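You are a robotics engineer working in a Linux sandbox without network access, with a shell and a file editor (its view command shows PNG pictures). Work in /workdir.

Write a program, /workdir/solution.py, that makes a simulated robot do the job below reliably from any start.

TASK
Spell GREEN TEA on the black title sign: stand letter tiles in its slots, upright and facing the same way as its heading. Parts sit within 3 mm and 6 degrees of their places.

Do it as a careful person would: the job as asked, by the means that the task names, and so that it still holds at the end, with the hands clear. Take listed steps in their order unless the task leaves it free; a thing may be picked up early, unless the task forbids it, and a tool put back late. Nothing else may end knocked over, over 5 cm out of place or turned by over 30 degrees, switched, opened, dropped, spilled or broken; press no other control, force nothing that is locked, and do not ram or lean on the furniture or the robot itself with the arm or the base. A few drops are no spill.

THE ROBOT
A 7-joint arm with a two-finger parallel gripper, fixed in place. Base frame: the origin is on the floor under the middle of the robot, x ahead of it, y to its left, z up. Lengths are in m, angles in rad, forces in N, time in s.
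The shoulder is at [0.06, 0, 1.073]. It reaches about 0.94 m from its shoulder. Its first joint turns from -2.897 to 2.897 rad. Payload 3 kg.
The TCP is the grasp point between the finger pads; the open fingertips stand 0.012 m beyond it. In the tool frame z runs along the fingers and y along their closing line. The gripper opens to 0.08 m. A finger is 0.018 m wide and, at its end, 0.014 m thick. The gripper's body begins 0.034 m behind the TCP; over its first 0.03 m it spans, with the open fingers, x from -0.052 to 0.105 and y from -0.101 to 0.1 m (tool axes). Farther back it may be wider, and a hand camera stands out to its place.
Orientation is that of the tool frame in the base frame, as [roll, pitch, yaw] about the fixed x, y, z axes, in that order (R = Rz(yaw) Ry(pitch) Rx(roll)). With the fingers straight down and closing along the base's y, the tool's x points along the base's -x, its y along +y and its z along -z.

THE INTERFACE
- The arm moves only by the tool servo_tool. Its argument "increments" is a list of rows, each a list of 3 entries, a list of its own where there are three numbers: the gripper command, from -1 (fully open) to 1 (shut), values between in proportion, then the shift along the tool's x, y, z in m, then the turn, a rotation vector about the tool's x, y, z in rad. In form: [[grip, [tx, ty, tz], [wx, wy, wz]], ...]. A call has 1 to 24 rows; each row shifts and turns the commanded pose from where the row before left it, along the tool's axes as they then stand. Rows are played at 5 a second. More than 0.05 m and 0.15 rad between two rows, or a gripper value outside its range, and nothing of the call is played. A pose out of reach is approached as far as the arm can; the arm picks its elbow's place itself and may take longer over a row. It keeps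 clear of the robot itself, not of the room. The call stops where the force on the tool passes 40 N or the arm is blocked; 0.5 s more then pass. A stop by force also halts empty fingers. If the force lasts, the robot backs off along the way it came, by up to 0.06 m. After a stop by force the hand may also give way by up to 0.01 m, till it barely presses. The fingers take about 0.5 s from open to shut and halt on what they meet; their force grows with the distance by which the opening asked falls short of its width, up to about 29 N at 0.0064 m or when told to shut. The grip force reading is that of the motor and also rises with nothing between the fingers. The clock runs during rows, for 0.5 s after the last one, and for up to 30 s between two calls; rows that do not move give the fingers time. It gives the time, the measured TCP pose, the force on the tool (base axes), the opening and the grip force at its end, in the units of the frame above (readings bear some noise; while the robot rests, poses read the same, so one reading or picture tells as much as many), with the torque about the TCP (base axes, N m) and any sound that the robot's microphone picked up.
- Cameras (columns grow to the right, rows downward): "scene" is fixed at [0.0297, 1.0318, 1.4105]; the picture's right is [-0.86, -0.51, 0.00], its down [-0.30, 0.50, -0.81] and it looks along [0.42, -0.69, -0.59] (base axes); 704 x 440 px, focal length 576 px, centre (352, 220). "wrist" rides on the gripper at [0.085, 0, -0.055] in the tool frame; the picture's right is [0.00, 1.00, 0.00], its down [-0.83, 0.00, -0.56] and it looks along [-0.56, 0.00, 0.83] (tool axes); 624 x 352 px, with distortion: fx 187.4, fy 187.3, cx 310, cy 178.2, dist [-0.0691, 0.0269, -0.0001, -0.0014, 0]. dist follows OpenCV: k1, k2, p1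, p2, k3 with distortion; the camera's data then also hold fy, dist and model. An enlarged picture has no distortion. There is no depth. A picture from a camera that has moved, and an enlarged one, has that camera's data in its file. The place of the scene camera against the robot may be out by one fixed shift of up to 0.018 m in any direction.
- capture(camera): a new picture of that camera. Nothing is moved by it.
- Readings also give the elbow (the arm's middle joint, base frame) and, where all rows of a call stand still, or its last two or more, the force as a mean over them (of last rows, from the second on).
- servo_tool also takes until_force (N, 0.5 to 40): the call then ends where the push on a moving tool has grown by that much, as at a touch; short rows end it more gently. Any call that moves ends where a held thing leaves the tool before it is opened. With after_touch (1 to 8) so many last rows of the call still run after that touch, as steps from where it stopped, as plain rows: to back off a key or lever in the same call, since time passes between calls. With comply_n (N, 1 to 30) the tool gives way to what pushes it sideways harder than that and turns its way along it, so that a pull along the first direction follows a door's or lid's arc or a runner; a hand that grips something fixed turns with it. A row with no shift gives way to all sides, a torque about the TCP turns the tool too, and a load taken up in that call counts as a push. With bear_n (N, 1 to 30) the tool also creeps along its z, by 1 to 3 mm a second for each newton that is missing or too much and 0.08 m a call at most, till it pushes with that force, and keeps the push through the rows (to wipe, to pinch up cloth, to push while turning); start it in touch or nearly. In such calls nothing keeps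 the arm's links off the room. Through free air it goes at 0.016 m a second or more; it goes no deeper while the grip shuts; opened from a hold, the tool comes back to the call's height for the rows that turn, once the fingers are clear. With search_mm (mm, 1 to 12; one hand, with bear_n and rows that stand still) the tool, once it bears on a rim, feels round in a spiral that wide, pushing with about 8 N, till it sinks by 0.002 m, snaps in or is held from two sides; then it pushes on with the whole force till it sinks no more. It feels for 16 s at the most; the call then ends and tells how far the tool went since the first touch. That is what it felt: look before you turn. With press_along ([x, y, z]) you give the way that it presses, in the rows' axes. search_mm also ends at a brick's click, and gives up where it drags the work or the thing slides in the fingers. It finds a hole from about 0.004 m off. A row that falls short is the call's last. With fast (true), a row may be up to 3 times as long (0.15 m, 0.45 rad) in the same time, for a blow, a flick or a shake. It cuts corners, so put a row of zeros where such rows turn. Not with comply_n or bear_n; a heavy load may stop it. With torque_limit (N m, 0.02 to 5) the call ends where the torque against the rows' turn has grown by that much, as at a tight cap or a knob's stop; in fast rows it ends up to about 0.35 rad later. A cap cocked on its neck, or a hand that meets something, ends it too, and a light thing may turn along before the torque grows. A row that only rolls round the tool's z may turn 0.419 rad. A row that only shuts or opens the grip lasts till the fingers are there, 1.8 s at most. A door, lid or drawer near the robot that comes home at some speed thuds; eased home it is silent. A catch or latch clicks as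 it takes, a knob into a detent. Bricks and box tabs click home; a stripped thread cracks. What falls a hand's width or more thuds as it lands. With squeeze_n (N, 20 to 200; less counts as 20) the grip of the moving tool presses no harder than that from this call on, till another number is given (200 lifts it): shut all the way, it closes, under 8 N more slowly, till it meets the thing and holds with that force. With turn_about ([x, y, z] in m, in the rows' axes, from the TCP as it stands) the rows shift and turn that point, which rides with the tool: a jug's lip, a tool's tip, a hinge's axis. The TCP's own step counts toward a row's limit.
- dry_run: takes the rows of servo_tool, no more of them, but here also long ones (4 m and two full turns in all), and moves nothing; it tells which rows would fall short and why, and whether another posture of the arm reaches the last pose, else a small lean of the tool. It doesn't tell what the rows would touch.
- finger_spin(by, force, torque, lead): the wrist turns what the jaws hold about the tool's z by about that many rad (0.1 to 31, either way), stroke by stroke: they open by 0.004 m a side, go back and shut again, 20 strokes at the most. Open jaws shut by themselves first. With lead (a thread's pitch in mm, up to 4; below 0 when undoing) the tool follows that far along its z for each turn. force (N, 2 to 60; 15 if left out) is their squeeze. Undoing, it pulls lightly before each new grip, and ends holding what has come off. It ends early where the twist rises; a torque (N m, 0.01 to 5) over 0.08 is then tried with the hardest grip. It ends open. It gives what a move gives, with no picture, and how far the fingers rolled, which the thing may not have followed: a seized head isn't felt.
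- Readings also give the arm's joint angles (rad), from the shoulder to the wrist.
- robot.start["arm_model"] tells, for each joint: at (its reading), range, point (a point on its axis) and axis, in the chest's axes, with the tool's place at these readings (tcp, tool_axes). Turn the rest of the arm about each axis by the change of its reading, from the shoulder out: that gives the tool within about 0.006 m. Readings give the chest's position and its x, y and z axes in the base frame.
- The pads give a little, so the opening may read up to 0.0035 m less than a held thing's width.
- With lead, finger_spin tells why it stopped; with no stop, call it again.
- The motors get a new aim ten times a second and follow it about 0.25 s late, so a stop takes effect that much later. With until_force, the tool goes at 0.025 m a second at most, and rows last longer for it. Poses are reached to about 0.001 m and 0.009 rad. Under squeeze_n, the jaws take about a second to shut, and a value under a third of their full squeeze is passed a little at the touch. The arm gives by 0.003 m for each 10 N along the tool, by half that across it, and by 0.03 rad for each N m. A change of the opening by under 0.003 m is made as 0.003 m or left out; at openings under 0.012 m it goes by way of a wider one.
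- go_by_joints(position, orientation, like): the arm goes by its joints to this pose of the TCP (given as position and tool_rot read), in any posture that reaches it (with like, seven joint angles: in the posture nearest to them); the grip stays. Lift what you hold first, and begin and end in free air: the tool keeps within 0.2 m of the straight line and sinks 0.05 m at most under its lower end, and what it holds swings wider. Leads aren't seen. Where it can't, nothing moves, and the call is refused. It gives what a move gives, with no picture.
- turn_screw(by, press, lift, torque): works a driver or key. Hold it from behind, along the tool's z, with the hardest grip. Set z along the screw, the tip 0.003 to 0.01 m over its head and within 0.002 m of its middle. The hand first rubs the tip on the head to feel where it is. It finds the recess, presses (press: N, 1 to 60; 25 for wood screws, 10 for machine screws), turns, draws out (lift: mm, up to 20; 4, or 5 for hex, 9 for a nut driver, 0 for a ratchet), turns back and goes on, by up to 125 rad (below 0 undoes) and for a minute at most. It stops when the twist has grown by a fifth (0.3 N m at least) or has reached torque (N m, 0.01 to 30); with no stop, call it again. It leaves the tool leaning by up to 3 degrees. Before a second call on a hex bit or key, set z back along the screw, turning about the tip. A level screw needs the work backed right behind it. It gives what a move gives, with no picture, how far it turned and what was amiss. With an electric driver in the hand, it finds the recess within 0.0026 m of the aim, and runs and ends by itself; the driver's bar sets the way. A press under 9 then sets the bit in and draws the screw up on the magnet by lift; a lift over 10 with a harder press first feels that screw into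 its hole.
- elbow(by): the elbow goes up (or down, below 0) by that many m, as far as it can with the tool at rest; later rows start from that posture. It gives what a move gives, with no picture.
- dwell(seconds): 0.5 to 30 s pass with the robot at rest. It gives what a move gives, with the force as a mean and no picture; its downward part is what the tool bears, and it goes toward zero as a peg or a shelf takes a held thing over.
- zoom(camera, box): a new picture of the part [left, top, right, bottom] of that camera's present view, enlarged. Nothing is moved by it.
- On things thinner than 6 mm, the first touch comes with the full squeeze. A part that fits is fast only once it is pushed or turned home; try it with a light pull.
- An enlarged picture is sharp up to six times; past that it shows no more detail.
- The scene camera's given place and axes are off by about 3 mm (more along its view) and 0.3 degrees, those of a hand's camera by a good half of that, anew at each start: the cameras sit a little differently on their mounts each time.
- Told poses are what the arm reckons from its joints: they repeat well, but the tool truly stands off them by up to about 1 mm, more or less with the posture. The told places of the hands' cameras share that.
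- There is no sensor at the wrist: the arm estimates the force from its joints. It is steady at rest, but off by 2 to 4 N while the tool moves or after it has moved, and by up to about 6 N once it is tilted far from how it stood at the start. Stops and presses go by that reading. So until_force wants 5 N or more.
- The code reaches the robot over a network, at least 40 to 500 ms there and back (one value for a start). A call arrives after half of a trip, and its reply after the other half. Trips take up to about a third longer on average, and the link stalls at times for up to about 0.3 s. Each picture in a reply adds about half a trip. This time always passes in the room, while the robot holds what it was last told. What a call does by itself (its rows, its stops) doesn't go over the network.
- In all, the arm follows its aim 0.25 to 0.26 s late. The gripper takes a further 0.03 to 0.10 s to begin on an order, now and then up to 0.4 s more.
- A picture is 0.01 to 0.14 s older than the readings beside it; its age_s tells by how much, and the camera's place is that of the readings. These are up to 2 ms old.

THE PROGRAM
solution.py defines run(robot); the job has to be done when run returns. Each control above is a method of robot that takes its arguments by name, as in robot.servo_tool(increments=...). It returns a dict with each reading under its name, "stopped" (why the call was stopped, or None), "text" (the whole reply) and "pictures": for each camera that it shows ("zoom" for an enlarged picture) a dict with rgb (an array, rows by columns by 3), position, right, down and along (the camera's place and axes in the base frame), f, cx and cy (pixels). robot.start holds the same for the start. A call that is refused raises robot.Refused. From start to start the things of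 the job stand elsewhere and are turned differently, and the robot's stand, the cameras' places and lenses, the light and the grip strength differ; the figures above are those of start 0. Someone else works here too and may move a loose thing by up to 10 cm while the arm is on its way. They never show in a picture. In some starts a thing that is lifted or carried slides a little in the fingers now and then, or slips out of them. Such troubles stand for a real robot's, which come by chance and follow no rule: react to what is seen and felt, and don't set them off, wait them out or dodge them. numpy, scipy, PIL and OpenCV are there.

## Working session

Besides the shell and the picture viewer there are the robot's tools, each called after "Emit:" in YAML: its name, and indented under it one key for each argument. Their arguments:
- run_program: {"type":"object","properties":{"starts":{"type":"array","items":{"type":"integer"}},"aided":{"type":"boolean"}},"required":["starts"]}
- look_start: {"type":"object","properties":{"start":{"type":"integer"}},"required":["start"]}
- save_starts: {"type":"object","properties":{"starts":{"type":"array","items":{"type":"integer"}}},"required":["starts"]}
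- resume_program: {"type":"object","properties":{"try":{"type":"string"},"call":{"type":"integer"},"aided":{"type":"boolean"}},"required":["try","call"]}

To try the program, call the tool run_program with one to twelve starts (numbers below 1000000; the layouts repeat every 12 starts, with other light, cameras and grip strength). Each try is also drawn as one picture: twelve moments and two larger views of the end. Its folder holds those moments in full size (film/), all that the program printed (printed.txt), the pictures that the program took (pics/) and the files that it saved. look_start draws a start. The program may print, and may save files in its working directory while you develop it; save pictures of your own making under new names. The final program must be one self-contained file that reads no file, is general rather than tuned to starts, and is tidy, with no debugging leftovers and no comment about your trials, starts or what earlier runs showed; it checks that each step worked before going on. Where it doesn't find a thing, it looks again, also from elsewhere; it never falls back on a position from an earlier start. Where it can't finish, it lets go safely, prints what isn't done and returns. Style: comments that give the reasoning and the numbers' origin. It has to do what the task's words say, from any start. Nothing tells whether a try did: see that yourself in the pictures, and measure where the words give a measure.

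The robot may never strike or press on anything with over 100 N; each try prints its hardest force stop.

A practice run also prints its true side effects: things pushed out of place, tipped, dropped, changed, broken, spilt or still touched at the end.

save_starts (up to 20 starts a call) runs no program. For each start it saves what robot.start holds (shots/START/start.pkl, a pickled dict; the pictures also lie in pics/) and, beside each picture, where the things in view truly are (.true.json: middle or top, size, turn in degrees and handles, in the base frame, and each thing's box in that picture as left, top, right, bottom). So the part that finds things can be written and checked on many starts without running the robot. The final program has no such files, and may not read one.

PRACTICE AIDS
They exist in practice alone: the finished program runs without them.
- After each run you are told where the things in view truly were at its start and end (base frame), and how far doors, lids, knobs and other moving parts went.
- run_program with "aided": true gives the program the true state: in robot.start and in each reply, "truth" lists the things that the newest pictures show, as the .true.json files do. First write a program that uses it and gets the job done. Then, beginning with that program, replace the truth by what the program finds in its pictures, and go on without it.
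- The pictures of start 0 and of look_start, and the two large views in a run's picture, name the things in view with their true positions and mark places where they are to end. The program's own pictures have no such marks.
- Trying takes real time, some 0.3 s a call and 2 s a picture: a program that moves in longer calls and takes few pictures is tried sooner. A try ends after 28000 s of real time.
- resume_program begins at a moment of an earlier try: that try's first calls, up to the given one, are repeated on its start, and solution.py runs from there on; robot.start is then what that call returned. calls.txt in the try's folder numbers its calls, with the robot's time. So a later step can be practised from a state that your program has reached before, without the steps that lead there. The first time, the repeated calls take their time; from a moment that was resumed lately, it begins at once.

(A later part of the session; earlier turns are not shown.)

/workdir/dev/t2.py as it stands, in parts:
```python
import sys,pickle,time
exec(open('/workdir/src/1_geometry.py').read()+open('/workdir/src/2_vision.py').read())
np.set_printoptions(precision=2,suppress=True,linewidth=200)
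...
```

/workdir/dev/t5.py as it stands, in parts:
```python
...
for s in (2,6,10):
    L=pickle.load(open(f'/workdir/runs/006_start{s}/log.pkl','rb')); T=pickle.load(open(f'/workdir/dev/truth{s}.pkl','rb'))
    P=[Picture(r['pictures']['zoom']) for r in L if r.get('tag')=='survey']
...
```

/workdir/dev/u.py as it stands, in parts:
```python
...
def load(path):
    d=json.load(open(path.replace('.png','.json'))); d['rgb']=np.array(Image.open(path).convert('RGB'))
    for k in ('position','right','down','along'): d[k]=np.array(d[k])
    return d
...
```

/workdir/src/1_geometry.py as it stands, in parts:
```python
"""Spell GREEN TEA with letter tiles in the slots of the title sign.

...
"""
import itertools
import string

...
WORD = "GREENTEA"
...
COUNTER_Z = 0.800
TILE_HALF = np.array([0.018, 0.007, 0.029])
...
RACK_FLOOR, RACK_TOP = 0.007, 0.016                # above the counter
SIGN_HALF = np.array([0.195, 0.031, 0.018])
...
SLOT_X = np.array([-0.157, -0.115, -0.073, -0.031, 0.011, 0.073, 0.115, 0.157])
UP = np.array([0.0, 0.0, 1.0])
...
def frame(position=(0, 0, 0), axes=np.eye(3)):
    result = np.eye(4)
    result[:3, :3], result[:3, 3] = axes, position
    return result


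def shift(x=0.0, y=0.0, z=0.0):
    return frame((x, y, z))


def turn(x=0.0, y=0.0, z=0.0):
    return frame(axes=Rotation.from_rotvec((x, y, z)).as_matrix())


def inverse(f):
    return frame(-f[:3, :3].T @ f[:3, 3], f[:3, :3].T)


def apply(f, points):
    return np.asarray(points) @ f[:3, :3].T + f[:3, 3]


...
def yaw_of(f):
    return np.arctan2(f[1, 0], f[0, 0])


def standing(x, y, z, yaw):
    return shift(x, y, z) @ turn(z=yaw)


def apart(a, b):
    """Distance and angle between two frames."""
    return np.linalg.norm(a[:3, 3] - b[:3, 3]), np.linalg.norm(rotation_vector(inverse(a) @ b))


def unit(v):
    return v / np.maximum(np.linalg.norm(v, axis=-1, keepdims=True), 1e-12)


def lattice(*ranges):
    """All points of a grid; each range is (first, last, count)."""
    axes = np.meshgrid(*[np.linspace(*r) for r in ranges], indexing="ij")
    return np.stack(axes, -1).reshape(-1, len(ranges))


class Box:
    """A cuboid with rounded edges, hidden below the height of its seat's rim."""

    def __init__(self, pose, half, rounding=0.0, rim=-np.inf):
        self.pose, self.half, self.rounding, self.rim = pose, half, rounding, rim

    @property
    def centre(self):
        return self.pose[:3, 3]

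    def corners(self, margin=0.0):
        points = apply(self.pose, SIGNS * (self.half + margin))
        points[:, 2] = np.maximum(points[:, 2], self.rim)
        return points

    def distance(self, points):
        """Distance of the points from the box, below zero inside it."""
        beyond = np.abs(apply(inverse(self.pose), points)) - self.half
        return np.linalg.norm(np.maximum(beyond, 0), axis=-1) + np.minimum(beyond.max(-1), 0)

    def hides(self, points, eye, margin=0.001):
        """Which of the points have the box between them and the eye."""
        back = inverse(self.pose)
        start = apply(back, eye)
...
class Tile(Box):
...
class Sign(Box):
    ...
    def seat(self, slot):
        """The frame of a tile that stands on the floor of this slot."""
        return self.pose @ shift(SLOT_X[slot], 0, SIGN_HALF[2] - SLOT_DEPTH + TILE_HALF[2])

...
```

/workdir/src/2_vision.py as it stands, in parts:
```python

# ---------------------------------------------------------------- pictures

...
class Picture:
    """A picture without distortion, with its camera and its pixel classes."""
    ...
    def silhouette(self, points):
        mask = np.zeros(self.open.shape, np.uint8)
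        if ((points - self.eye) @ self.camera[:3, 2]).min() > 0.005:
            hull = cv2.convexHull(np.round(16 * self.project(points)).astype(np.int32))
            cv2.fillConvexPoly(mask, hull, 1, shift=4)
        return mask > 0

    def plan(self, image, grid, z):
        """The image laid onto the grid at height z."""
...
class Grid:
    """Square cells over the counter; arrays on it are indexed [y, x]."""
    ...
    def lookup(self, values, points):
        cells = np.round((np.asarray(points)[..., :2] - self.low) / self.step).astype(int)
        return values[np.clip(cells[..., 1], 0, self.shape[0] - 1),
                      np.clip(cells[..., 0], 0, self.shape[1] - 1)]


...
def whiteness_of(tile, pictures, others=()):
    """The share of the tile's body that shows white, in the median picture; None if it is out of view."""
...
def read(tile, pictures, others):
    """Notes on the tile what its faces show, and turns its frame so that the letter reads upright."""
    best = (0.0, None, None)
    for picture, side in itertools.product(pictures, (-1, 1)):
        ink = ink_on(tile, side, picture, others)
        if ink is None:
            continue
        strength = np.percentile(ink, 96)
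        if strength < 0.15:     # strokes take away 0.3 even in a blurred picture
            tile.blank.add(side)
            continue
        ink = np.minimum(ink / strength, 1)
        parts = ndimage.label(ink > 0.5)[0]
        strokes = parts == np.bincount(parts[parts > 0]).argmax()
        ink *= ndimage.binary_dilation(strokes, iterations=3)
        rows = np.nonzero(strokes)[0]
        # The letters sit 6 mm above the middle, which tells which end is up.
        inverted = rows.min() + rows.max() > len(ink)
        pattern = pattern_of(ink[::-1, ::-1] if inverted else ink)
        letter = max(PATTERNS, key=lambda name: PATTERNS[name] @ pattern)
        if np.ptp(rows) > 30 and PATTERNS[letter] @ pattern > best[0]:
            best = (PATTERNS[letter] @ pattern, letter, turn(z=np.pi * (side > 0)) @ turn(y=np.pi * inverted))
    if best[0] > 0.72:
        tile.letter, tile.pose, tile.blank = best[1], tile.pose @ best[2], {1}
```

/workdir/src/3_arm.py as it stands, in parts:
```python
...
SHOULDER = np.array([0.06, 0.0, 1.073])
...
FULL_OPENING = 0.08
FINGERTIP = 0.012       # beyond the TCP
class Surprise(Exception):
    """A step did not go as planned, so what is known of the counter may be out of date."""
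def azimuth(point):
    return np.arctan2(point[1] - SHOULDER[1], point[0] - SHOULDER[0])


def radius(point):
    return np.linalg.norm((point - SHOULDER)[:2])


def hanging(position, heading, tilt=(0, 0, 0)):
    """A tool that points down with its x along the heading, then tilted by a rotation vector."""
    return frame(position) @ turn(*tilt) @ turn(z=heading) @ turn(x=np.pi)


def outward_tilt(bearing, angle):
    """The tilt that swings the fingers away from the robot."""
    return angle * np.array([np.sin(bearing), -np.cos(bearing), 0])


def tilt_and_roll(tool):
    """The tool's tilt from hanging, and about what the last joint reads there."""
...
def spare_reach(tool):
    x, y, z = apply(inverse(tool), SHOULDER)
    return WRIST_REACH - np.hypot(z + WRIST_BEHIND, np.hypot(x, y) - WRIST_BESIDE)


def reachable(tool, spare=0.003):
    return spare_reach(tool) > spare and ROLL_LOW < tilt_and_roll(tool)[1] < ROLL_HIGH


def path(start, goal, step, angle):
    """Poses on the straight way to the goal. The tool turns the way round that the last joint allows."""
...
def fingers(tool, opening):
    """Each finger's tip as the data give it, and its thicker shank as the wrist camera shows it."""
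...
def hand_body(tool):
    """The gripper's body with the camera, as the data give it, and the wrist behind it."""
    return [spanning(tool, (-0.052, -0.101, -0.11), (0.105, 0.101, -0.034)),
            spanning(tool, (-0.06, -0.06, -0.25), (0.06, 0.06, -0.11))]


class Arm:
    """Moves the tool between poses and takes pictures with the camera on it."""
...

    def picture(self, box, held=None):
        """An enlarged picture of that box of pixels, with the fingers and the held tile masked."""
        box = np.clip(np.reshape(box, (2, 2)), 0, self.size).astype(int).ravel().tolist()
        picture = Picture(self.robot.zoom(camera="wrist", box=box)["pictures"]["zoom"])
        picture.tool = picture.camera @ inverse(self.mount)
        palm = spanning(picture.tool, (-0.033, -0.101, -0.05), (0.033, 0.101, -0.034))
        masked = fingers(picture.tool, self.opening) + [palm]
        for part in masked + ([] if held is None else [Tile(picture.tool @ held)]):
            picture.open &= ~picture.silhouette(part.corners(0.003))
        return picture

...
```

View /workdir/dev/m.png

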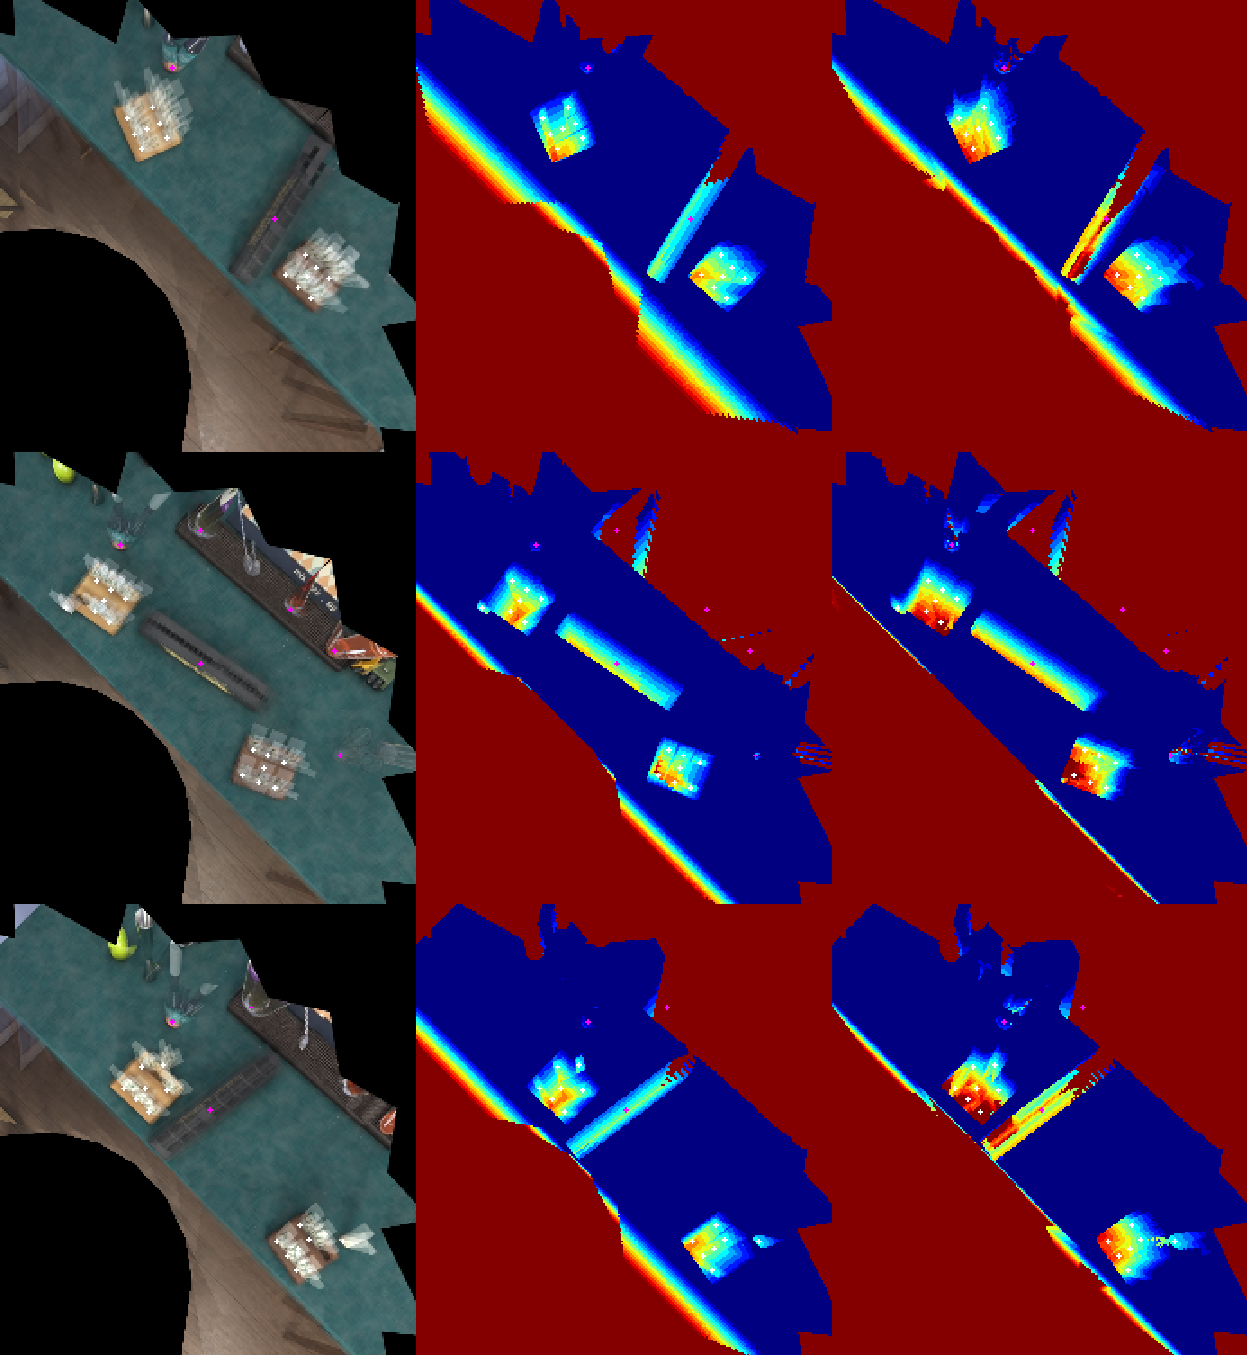

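```bash
cd /workdir && python - <<'E'
s=open('src/1_geometry.py').read()
s=s.replace('''    def distance(self, points):
        """Distance of the points from the box, below zero inside it."""''','''    def edge_points(self):
        """Points along all twelve edges, 5 mm apart at most."""
        ranges = [[(-h, h, int(h / 0.0025) + 2 if k == long else 2) for k, h in enumerate(self.half)]
                  for long in range(3)]
        return apply(self.pose, np.vstack([lattice(*r) for r in ranges]))

    def distance(self, points):
        """Distance of the points from the box, below zero inside it."""''')
s=s.replace('''    @property
    def upright(self):
        return self.pose[2, 2] > np.cos(0.15)
''','''    @property
    def upright(self):
        return self.pose[2, 2] > np.cos(0.15)

    def succeed(self, old):
        """Takes over what was known of this tile. A box looks the same after a half turn about any axis."""
        turns = [np.eye(4)] + [turn(*np.pi * axis) for axis in np.eye(3)]
        self.pose = min((self.pose @ t for t in turns), key=lambda pose: apart(pose, old.pose)[1])
        self.letter, self.blank, self.looks = old.letter, set(old.blank), old.looks
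''')
open('src/1_geometry.py','w').write(s)
s=open('src/2_vision.py').read()
s=s.replace('''            tile.blank.add(side)
            continue''','''            tile.blank.add(side)
            tile.letter = None if side < 0 else tile.letter
            continue''')
open('src/2_vision.py','w').write(s)
E
cat > src/4_scene.py <<'E'


# ---------------------------------------------------------------- what is known of the counter

class Scene:
    """The sign and the tiles as boxes, and a map of the counter for all else."""

    def __init__(self):
        self.sign, self.tiles = None, []
        self.filled = set()             # the slots that hold their tile
        self.grid = Grid((-1.0, -1.05), (1.1, 1.05), 0.005)
        self.bare = np.zeros(self.grid.shape, bool)

    @property
    def empty(self):
        return [slot for slot in range(len(WORD)) if slot not in self.filled]

    def seated(self, slot):
        return Tile(self.sign.seat(slot), self.sign.top)

    def sign_boxes(self):
        return [self.sign] + [self.seated(slot) for slot in self.filled] if self.sign else []

    def boxes(self, without=None):
        return [box for box in self.sign_boxes() + self.tiles if box is not without]

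    def merge(self, found, pictures):
        """Puts newly found tiles in place of the old ones there, drops those seen to be gone, and reads."""
        for old in list(self.tiles):
            heir = min(found, key=lambda tile: apart(tile.pose, old.pose)[0], default=None)
            moved = apart(heir.pose, old.pose)[0] if heir else np.inf
            if moved < 0.012:
                heir.succeed(old)
            whiteness = whiteness_of(old, pictures, self.sign_boxes())
            if moved < 0.025 or whiteness is not None and whiteness < 0.6:
                self.tiles.remove(old)
        self.tiles += found
        for tile in found:
            read(tile, pictures, self.boxes(tile))

    def chart(self, pictures):
        """Updates the map. Glass shows the counter through it, so a bare cell must look bare in most pictures."""
        grid, hits, sights, covered = self.grid, 0, 0, 0
        for picture in pictures:
            clear = picture.open.copy()
            for box in self.boxes():
                clear &= ~picture.silhouette(box.corners(0.005))
            hits = hits + picture.plan(picture.counter & clear, grid, COUNTER_Z)
            sights = sights + picture.plan(clear, grid, COUNTER_Z)
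            covered = covered + picture.plan(picture.open, grid, COUNTER_Z)
        cells = np.dstack([grid.points(), np.full(grid.shape, COUNTER_Z)])
        near_rack, near_loose = np.zeros((2, *grid.shape), bool)
        for box in self.boxes():
            if COUNTER_Z + 0.01 < box.rim < COUNTER_Z + 0.02:
                near_rack |= box.distance(cells) < 0.06
            else:
                near_loose |= box.distance(cells) < 0.04
        # What only the sign or a loose tile hides counts as bare: those two are kept clear of as boxes.
        bare = np.where(sights > 0.5, hits > 0.6 * sights, near_loose)
        self.bare = np.where(covered > 0.5, bare, self.bare)
        solid = np.argwhere(ndimage.binary_opening(self.bare, iterations=4))[:, ::-1].astype(np.int32)
        if not len(solid):
            raise Surprise("the counter is not in view")
        counter = cv2.fillConvexPoly(np.zeros(grid.shape, np.uint8), cv2.convexHull(solid), 1) > 0
        # Behind the counter's visible part anything may stand; in front of it there is only air.
        behind = np.linalg.norm(cells[..., :2] - SHOULDER[:2], axis=-1) > 0.85
        blocked = ndimage.binary_opening(~self.bare & (counter | behind))
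        self.inset = grid.step * ndimage.distance_transform_edt(counter)
        self.room = grid.step * ndimage.distance_transform_edt(~blocked)
        self.from_clutter = grid.step * ndimage.distance_transform_edt(~blocked | near_rack)

    def crowding(self, tool):
        """How far the hand's body reaches over things of unknown height, from 0 to 1."""
        points = apply(tool, lattice((-0.05, 0.105, 7), (-0.1, 0.1, 9), (-0.05, -0.05, 1)))
        return np.clip(1 - self.grid.lookup(self.from_clutter, points) / 0.04, 0, 1).mean()


class Obstacles:
    """Boxes that the hand is to keep clear of, in the scene's map."""

    def __init__(self, scene, boxes):
        self.scene, self.boxes = scene, boxes
        self.points = np.vstack([np.zeros((0, 3))] + [box.edge_points() for box in boxes])

    def gap(self, parts):
        """The least distance of these parts from the boxes, from the counter and from the racks."""
        corners = np.vstack([part.corners() for part in parts])
        floor = COUNTER_Z + RACK_TOP * (self.scene.grid.lookup(self.scene.room, corners) == 0)
        gaps = [(corners[:, 2] - floor).min()]
        near = self.points[np.linalg.norm(self.points - parts[0].centre, axis=1) < 0.22]
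        if len(near):
            gaps += [part.distance(near).min() for part in parts]
            gaps += [box.distance(corners).min() for box in self.boxes]
        return min(gaps)

    def effort(self, tool, opening):
        """The cost of having the hand there: infinite if it cannot be, and more the closer it gets to that."""
        if not reachable(tool):
            return np.inf
        gap = self.gap(fingers(tool, opening) + hand_body(tool))
        if gap < 0.001:
            return np.inf
        return (max(0, 1 - gap / 0.006) + 0.6 * max(0, 1 - spare_reach(tool) / 0.02)
                + 3 * self.scene.crowding(tool))


# ---------------------------------------------------------------- choosing grips, views and places

# held is the tile's frame in the tool's; tool and opening are how the hand stands before it shuts.
Grip = collections.namedtuple("Grip", "cost held tool opening width")
FACES, EDGES = 1, 0         # the tile's axis along which the fingers close
RELEASE = 0.014             # how much wider than a tile the fingers open to let go


def rest_frame(tile, closing):
    """The tile's own axes, renamed so that z is the upward one and y the closing one, and the half sizes."""
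    up = np.abs(tile.pose[2, :3]).argmax()
    y, z = np.eye(3)[closing], np.eye(3)[up] * np.sign(tile.pose[2, up])
    axes = np.column_stack([np.cross(y, z), y, z])
    return frame(axes=axes), np.abs(axes.T) @ TILE_HALF


def grips_on(tile, closing, leans):
    """Ways to take the tile from above, plainest first.

    The tool may lean about the closing line. To reach farther it may also tip the tile
    as it shuts: by 0.1 rad in a rack, which is the play of its slots, or by 0.3 on the counter.
    """
    rest, half = rest_frame(tile, closing)
    deepest = min(0.011, 2 * half[2] - FINGERTIP - 0.0025)
    tips = [0.0]
    if closing == FACES and spare_reach(hanging(tile.centre, 0)) < 0.02:
        tips += [-0.1, 0.1] + ([-0.2, 0.2, -0.3, 0.3] if tile.rim <= COUNTER_Z else [])
    foot, grips = rest @ shift(z=-half[2]), []
    for tip, lean, along, higher in itertools.product(tips, leans, (0, -1, 1), (0, 0.003)):
        tipped = tile.pose @ foot @ turn(x=tip) @ inverse(foot)
        grasp = rest @ shift(along * (half[0] - 0.01), 0, half[2] - deepest + higher) @ turn(y=lean) @ turn(x=np.pi)
        for flip, play in itertools.product((0, np.pi), (0.01, 0.006)):
            cost = 2 * abs(lean) + 4 * abs(tip) + 0.3 * abs(along) + 100 * higher + 100 * (0.01 - play)
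            opening = 2 * (half[1] + play + 2 * half[2] * abs(tip))
            tool = grasp @ turn(z=flip)
            grips.append(Grip(cost, inverse(tool), tipped @ tool, min(opening, FULL_OPENING), 2 * half[1]))
    return sorted(grips, key=lambda grip: grip.cost)


def plan_transfer(scene, tile, grips, goals):
    """The best grip and goal for which the hand fits at both ends, or None. Goals are (cost, tile's frame)."""
    obstacles, best, least = Obstacles(scene, scene.boxes(tile)), None, np.inf
    for grip in grips:
        if grip.cost >= least:
            break
        taking = grip.cost + obstacles.effort(grip.tool, grip.opening)
        for cost, goal in goals:
            if taking + cost >= least:
                break
            cost += taking + obstacles.effort(goal @ inverse(grip.held), grip.width + RELEASE)
            if cost < least:
                best, least = (grip, goal), cost
    return best


def parking_places(scene, near, down):
    """Frames for a tile on bare counter in easy reach, with its direction down facing down, nearest first."""
    spots = scene.grid.points()[::8, ::8].reshape(-1, 2)
    spots = np.column_stack([spots, np.full(len(spots), COUNTER_Z + np.abs(down) @ TILE_HALF)])
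    room = np.min([scene.grid.lookup(scene.room, spots), scene.grid.lookup(scene.inset, spots) - 0.01]
                  + [box.distance(spots) for box in scene.boxes()], axis=0)
    easy = (room > 0.045) & (np.linalg.norm((spots - SHOULDER)[:, :2], axis=1) < 0.76)
    costs = np.linalg.norm(spots[easy] - near, axis=1) + 10 * np.maximum(0, 0.08 - room[easy])
    resting = frame(axes=Rotation.align_vectors([-UP], [down])[0].as_matrix())
    return [(costs[k], standing(*spots[easy][k], yaw) @ resting)
            for k in np.argsort(costs)[:12] for yaw in np.arange(12) * np.pi / 6]


def plan_views(scene, arm, tile):
    """Two tool poses that show the tile from both sides, or failing that from the near side, or None.

    Both have the same orientation, so that the error of the camera's mount is the same in both.
    The camera stands abreast of the tile, where it sees through the gaps to its neighbours.
    """
    thin = FACES if abs(tile.pose[2, FACES]) < 0.7 else EDGES
    far_side = np.sign(tile.pose[:3, thin] @ (tile.centre - SHOULDER))
    across = unit(far_side * tile.pose[:3, thin] * (1, 1, 0))
    along = np.cross(across, UP)
    one_sided = 5.0 if tile.letter is None and -far_side in tile.blank else 0.8
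    pairs = [(0.0, -0.09, 0.09), (0.3, -0.09, 0.06), (one_sided, -0.1, 0.0), (one_sided + 0.3, -0.13, -0.05)]
    roll, options = tilt_and_roll(arm.aim)[1], []
    for eighth, angle in itertools.product(range(8), (0.0, 0.25, 0.5)):
        tool = hanging(tile.centre, np.arctan2(along[1], along[0]) + eighth * np.pi / 4,
                       outward_tilt(azimuth(tile.centre), angle))
        turning = 0.05 * abs(tilt_and_roll(tool)[1] - roll) + 2 * angle + 0.5 * (eighth % 4 > 0)
        for (cost, *offsets), aside in itertools.product(pairs, (-0.025, 0.025, -0.06, 0.06)):
            eyes = [tile.centre + offset * across + aside * along + 0.18 * UP for offset in offsets]
            poses = [frame(eye - tool[:3, :3] @ arm.mount[:3, 3], tool[:3, :3]) for eye in eyes]
            options.append((turning + cost + 15 * abs(aside), poses))
    best, least = None, np.inf
    for cost, poses in sorted(options, key=lambda option: option[0]):
        if cost < least and all(reachable(tool, 0.008) and arm.sees(tool, tile.corners(0.008)) for tool in poses):
            cost += 3 * sum(scene.crowding(tool) for tool in poses)
            if cost < least:
                best, least = poses, cost
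    return best and sorted(best, key=lambda tool: apart(tool, arm.aim)[0])


# A hanging tool has 0.02 m of reach to spare at this distance from the first joint's axis.
EASY_RADIUS = 0.787


def far_slots(sign_pose, slots):
    return [slot for slot in slots if radius(apply(sign_pose, (SLOT_X[slot], 0, 0))) > EASY_RADIUS + 0.008]


def work_places(scene, slots, limit):
    """Frames for the sign on bare counter with these slots within the limit, least motion first."""
    sign, moves = scene.sign, lattice((-0.24, 0.24, 25), (-0.24, 0.24, 25), (-1.2, 1.2, 25))
    yaws = yaw_of(sign.pose) + moves[:, 2]

    def line(xs):
        ways = np.column_stack([np.cos(yaws), np.sin(yaws)])
        return (sign.centre[:2] + moves[:, :2])[:, None] + np.asarray(xs)[:, None] * ways[:, None]

    good = np.linalg.norm(line(SLOT_X[slots]) - SHOULDER[:2], axis=-1).max(1) < limit
    good &= scene.grid.lookup(scene.room, line(np.linspace(-0.18, 0.18, 19))).min(1) > SIGN_HALF[1] + 0.015
    good &= scene.grid.lookup(scene.inset, line([-0.15, 0.15])).min(1) > SIGN_HALF[1]
    motion = np.linalg.norm(moves[:, :2], axis=1) + 0.15 * np.abs(moves[:, 2])
    return [standing(*sign.centre[:2] + moves[k, :2], sign.centre[2], yaws[k])
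            for k in np.argsort(motion) if good[k]]


def plan_slide(scene, goals, to_fill):
    """The sign's frame in the tool's and the first of the goals to which it can be slid so, or None.

    The fingers take the sign across its width, 11 mm down its sides; the hand's body then passes
    over the loose tiles. The grip must leave room for the slots to fill, as it is used to slide back.
    """
    sign, loose = scene.sign, Obstacles(scene, scene.tiles)
    on_sign = Obstacles(scene, [scene.seated(slot) for slot in scene.filled | set(to_fill)])
    handles = [shift(x, 0, SIGN_HALF[2] + 0.001) @ turn(x=np.pi) @ turn(z=flip)
               for x in sorted(np.linspace(-0.18, 0.18, 19), key=abs) for flip in (0, np.pi)]
    handles = [handle for handle in handles if reachable(sign.pose @ handle, 0.015)
               and min(on_sign.effort(sign.pose @ handle, FULL_OPENING),
                       loose.effort(sign.pose @ handle, FULL_OPENING)) < np.inf
               and max(on_sign.effort(sign.pose @ handle, FULL_OPENING),
                       loose.effort(sign.pose @ handle, FULL_OPENING)) < 1.5]
    rim = Sign(np.eye(4)).edge_points()
    rim = rim[rim[:, 2] > 0]

    def room(pose):
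        points = apply(pose, rim)
        return min([scene.grid.lookup(scene.room, points).min()] + [t.distance(points).min() for t in scene.tiles])

    for goal, handle in itertools.product(goals[:150], handles[:6]):
        start, end = sign.pose @ handle, goal @ handle
        turning = abs(tilt_and_roll(end)[1] - tilt_and_roll(start)[1])
        if not reachable(end, 0.015) or turning > 2.0:
            continue
        # On the way it may come as close to things as it stands at either end.
        least = min(0.012, room(sign.pose) - 0.003, room(goal) - 0.003)
        way = path(start, end, 0.015, 0.05)
        if all(room(tool @ inverse(handle)) >= least and loose.effort(tool, FULL_OPENING) < np.inf for tool in way):
            return inverse(handle), goal
    return None
E
python - <<'E'
s=open('/workdir/src/1_geometry.py').read()
s=s.replace("import itertools\n","import collections\nimport itertools\n"); open('/workdir/src/1_geometry.py','w').write(s)
s=open('/workdir/src/3_arm.py').read()
s=s.replace('''    def picture(self, box, held=None):''','''    def sees(self, tool, points):
        """Whether the points lie in the picture, above the fingers, which begin at row 225."""
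        pixels = self.pixels(tool, points)
        return (pixels > (20, 3)).all() and (pixels < (self.size[0] - 20, 222)).all()

    def picture(self, box, held=None):''')
open('/workdir/src/3_arm.py','w').write(s)
s=open('/workdir/src/4_scene.py').read()
a=s.index("    handles = [handle for handle in handles if reachable"); b=s.index("    rim = Sign(np.eye(4))")
s=s[:a]+'''    handles = [handle for handle in handles if reachable(sign.pose @ handle, 0.015)
               and all(near.effort(sign.pose @ handle, FULL_OPENING) < 1.0 for near in (on_sign, loose))]
'''+s[b:]
open('/workdir/src/4_scene.py','w').write(s)
E
cat > dev/t6.py <<'E'
import sys,pickle,time,glob
exec(''.join(open(f).read() for f in sorted(glob.glob('/workdir/src/[1234]_*.py'))))
np.set_printoptions(precision=2,suppress=True,linewidth=200)
class Rb: pass
ims=[]
for s in range(12):
    L=pickle.load(open(f'/workdir/runs/006_start{s}/log.pkl','rb')); T=pickle.load(open(f'/workdir/dev/truth{s}.pkl','rb'))
    rb=Rb(); rb.start=L[0]; arm=Arm(rb)
    P=[Picture(r['pictures']['zoom']) for r in L if r.get('tag')=='survey']
    sc=Scene(); ts=T[[t['name'] for t in T].index('title sign')]; sc.sign=Sign(standing(*ts['centre'],np.radians(ts['yaw'])))
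    for t in T:
        if t['name'].startswith('letter'):
            k=Tile(standing(*t['centre'],np.radians(t['yaw'])),0.816 if t['centre'][2]>0.833 else 0.8); k.letter=t['name'][7].upper(); sc.tiles.append(k)
    t0=time.time(); sc.chart(P)
    im=np.dstack([(sc.room>0)*200,(sc.from_clutter>0)*150,(sc.inset>0)*200]).astype(np.uint8)
    def poly(b,c): cv2.polylines(im,[((b.corners()[[0,2,6,4],:2]-sc.grid.low)/sc.grid.step).astype(np.int32)],True,c,1)
    for b in sc.boxes(): poly(b,(0,0,255))
    far=far_slots(sc.sign.pose,range(8)); home=sc.sign.pose; work=home; msg=''
    if far:
        pl=plan_slide(sc,work_places(sc,far,EASY_RADIUS),far)
        if pl: work=pl[1]; poly(Sign(work),(0,120,0)); msg=f'slide {np.array(apart(home,work))} at x={inverse(pl[0])[0,3]:.2f}'
        else: msg='NO SLIDE'
    print(s,far,msg,round(time.time()-t0,1)); out=[]; t0=time.time()
    for slot in sorted(range(8),key=lambda k:-radius(apply(home,(SLOT_X[k],0,0)))):
        sc.sign.pose=work if slot in far else home
        tile=min([t for t in sc.tiles if t.letter==WORD[slot]],key=lambda t:radius(t.centre))
        v=plan_views(sc,arm,tile)
        G=grips_on(tile,FACES,np.arange(-6,7)*0.09); pl=plan_transfer(sc,tile,G,[(0,sc.sign.seat(slot))]); how=''
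        if not pl: how='park'; pl=plan_transfer(sc,tile,G,parking_places(sc,tile.centre,-UP))
        if not pl: out.append(f'{WORD[slot]}:NONE r={radius(tile.centre):.3f}')
        elif pl[0].cost>0 or how or v is None:
            g=pl[0]; o=Obstacles(sc,sc.boxes(tile)); out.append(f'{WORD[slot]}{slot}:{how} r={radius(tile.centre):.3f} c={g.cost:.1f} tilt={np.linalg.norm(tilt_and_roll(g.tool)[0]):.2f} sp={1000*spare_reach(g.tool):.0f} gap={1000*o.gap(fingers(g.tool,g.opening)+hand_body(g.tool)):.0f} v={v is not None}')
        sc.tiles.remove(tile); sc.filled.add(slot)
    print('    ',' | '.join(out),round(time.time()-t0,1))
    ims.append(im[170:,190:][::-1])
cv2.imwrite('dev/m.png',cv2.resize(np.vstack([np.hstack(ims[i:i+4]) for i in (0,4,8)]),None,fx=1.5,fy=1.5,interpolation=cv2.INTER_NEAREST))
E
python dev/t6.py
```

```text
0 [0, 1] slide [0.06 0.1 ] at x=0.00 0.3
     G0: r=0.806 c=0.7 tilt=0.10 sp=22 gap=6 v=True 0.4
1 [7] slide [0.03 0.  ] at x=-0.00 0.3
     E6:park r=0.665 c=0.0 tilt=0.00 sp=142 gap=20 v=True | T5:park r=0.687 c=0.0 tilt=0.00 sp=120 gap=23 v=True | E3: r=0.709 c=0.3 tilt=0.00 sp=102 gap=7 v=True | R1:park r=0.733 c=0.0 tilt=0.00 sp=74 gap=21 v=True 0.7
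2 [0, 1, 2, 3] slide [0.09 0.7 ] at x=0.04 0.3
     G0:park r=0.851 c=1.5 tilt=0.29 sp=3 gap=3 v=True | E6: r=0.812 c=0.4 tilt=0.10 sp=17 gap=14 v=True 0.4
3 [5, 6, 7] slide [0.08 0.2 ] at x=-0.00 0.3
     E6:park r=0.699 c=0.0 tilt=0.00 sp=108 gap=21 v=True | E2:park r=0.741 c=0.0 tilt=0.00 sp=66 gap=21 v=True | R1:park r=0.764 c=0.0 tilt=0.00 sp=43 gap=20 v=True 0.7
4 [0, 1, 2] slide [0.08 0.  ] at x=0.00 0.3
      0.2
5 [7] slide [0.02 0.  ] at x=0.00 0.3
      0.2
6 []  0.2
      0.2
7 [0, 1] slide [0.08 0.1 ] at x=0.00 0.3
     G0:park r=0.752 c=1.4 tilt=0.36 sp=22 gap=1 v=True 0.8
8 [0, 1, 2] slide [0.08 0.1 ] at x=0.00 0.3
     G:NONE r=0.849 | N4: r=0.793 c=0.2 tilt=0.09 sp=30 gap=16 v=True | E6: r=0.822 c=0.4 tilt=0.10 sp=9 gap=15 v=True 0.4
9 [5, 6, 7] slide [0.1 0.7] at x=-0.00 0.3
      0.3
10 [0] slide [0.06 0.4 ] at x=0.00 0.3
     G0: r=0.851 c=1.8 tilt=0.30 sp=8 gap=6 v=True | R1: r=0.697 c=0.4 tilt=0.00 sp=110 gap=2 v=True 0.7
11 [0, 1] slide [0.04 0.  ] at x=0.00 0.3
      0.2
```

View /workdir/dev/m.png

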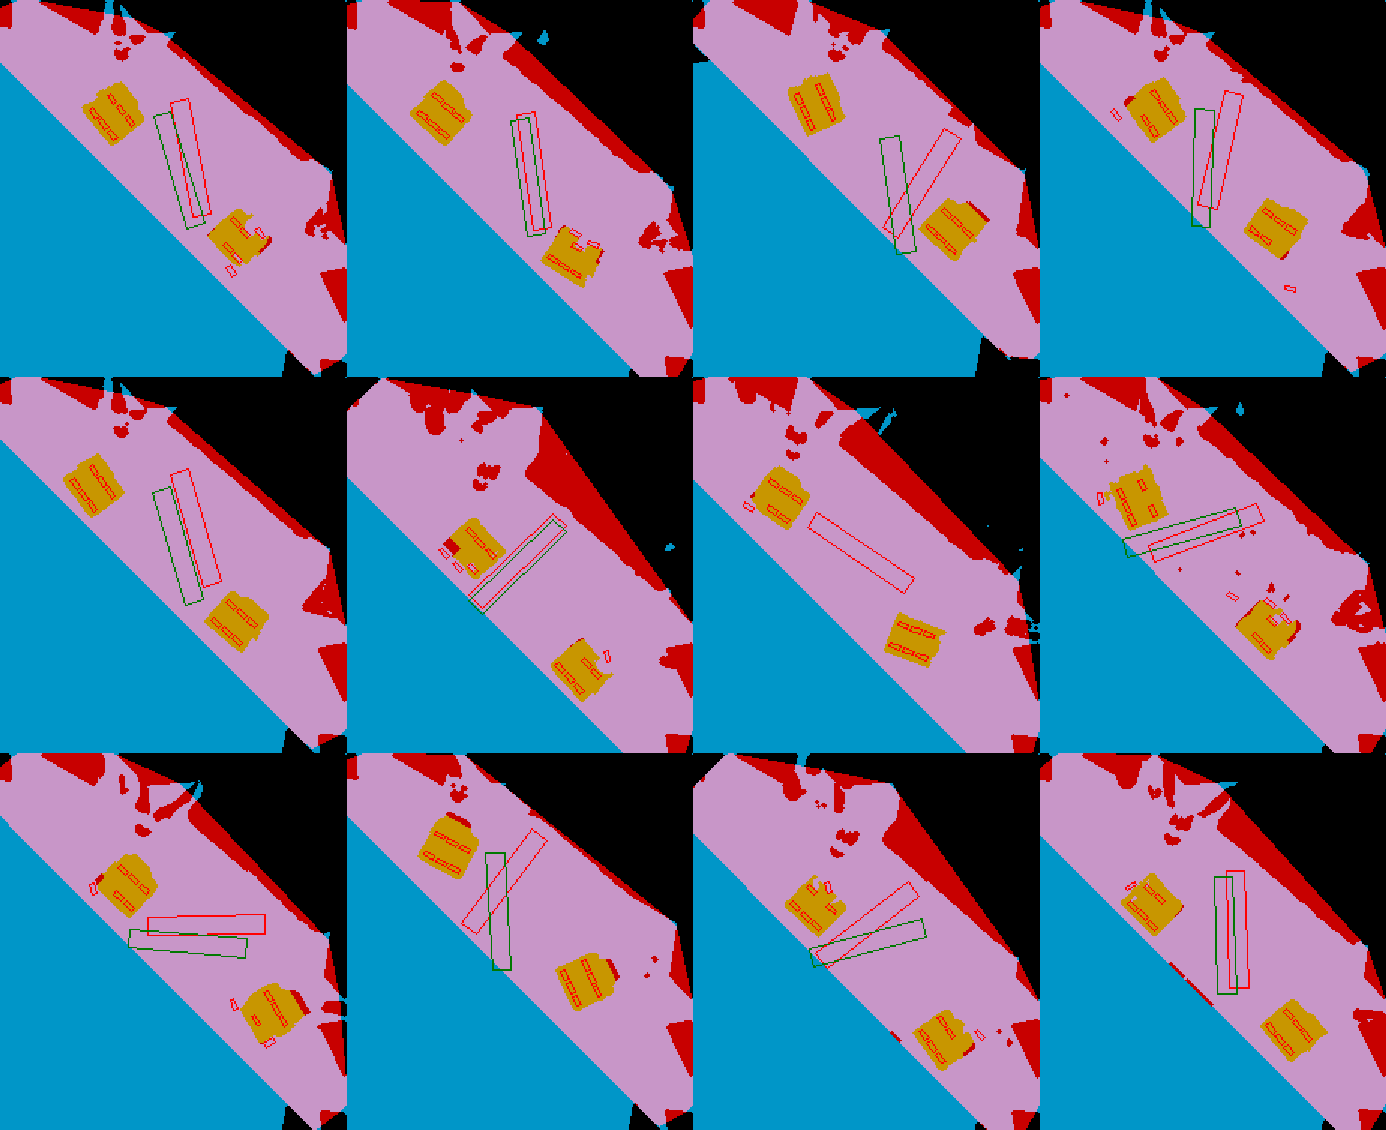

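```bash
cd /workdir && cat > dev/t7.py <<'E'
import sys,pickle,time,glob
exec(''.join(open(f).read() for f in sorted(glob.glob('/workdir/src/[1234]_*.py'))))
np.set_printoptions(precision=2,suppress=True,linewidth=200)
def rolls(p): return np.array(sorted(tilt_and_roll(p@turn(x=np.pi)@turn(z=f))[1] for f in (0,)))[0]
for s in (1,3):
    T=pickle.load(open(f'/workdir/dev/truth{s}.pkl','rb')); ts=T[[t['name'] for t in T].index('title sign')]; sign=Sign(standing(*ts['centre'],np.radians(ts['yaw'])))
    print(s,'slots',np.array([rolls(sign.seat(k)) for k in range(8)]),{t['name'][7]+str(i):round(rolls(standing(*t['centre'],np.radians(t['yaw']))),2) for i,t in enumerate(T) if t['name'][:6]=='letter' and t['name'][7] in 'grenta'})
for s,names in ((7,'g'),(8,'g'),(10,'r'),(2,'g')):
    T=pickle.load(open(f'/workdir/dev/truth{s}.pkl','rb'))
    g=[t for t in T if t['name']==f'letter {names} tile'][0]; G=standing(*g['centre'],np.radians(g['yaw']))
    print(s,names,g['centre'],g['yaw'],'to robot',unit(apply(inverse(G),SHOULDER)[:2]))
    for t in T:
        q=apply(inverse(G),t['centre'])
        if 0<np.linalg.norm(q)<0.2: print('    ',t['name'],(1000*q).round(),t['yaw']-g['yaw'])
E
python dev/t7.py
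```

```text
1 slots [1.98 2.04 2.1  2.15 2.2  2.26 2.31 2.34] {'g1': np.float64(-2.48), 'r2': np.float64(-1.15), 'e3': np.float64(-1.11), 'e4': np.float64(-1.21), 'n5': np.float64(-2.37), 't6': np.float64(-1.05), 'e7': np.float64(-2.18), 'a8': np.float64(-2.26)}
3 slots [-3.77 -3.73 -3.69 -3.66 -3.64 -3.6  -3.58 -3.56] {'g1': np.float64(-2.13), 'r2': np.float64(-1.04), 'e3': np.float64(-0.98), 'e4': np.float64(-1.09), 'n5': np.float64(-2.79), 't6': np.float64(2.25), 'e7': np.float64(-2.02), 'a8': np.float64(-2.08)}
7 g [0.77, 0.249, 0.829] 129.0 to robot [0.34 0.94]
     letter n tile [-35. 111.   7.] -174.0
     letter e tile [73.  9.  0.] 11.0
     letter a tile [169.  91.   0.] 19.0
     letter k tile [ 11. 116.   7.] -174.0
     walnut letter rack [ 15.  78. -21.] -174.0
     letter l tile [19. 40.  7.] -174.0
8 g [0.893, 0.164, 0.836] -59.0 to robot [-0.34 -0.94]
     letter n tile [ 40. -77.  -7.] -89.0
     letter e tile [-94.   1.   0.] 0.0
     letter a tile [-130. -113.   -7.] -9.0
     letter k tile [-47. -77.   0.] 0.0
     walnut letter rack [-47. -38. -28.] 0.0
     letter l tile [-47.   0.   0.] 0.0
10 r [0.4, 0.608, 0.829] -70.0 to robot [ 0.65 -0.76]
     title sign [162.  82. -11.] -72.0
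     letter e tile [  65. -102.    7.] 27.0
     letter e tile [ 73. -14.   7.] 27.0
     letter t tile [  23. -124.    7.] 27.0
     letter m tile [107. -81.   7.] 27.0
     oak letter rack [ 47. -68. -21.] 27.0
     letter s tile [-12. -55.   7.] 27.0
     bottle cap [-104.   65.   87.] 35.0
     bitters bottle [-104.   65.   36.] 35.0
2 g [0.863, 0.282, 0.836] -43.0 to robot [-0.46 -0.89]
     letter g tile [0. 0. 0.] 0.0
     letter n tile [  0. -75.   0.] 0.0
     letter e tile [-93.   0.   0.] 0.0
     letter a tile [-94. -75.   0.] 0.0
     letter k tile [-47. -75.   0.] 0.0
     walnut letter rack [-47. -37. -28.] 0.0
     letter l tile [-47.   0.   0.] 0.0
```

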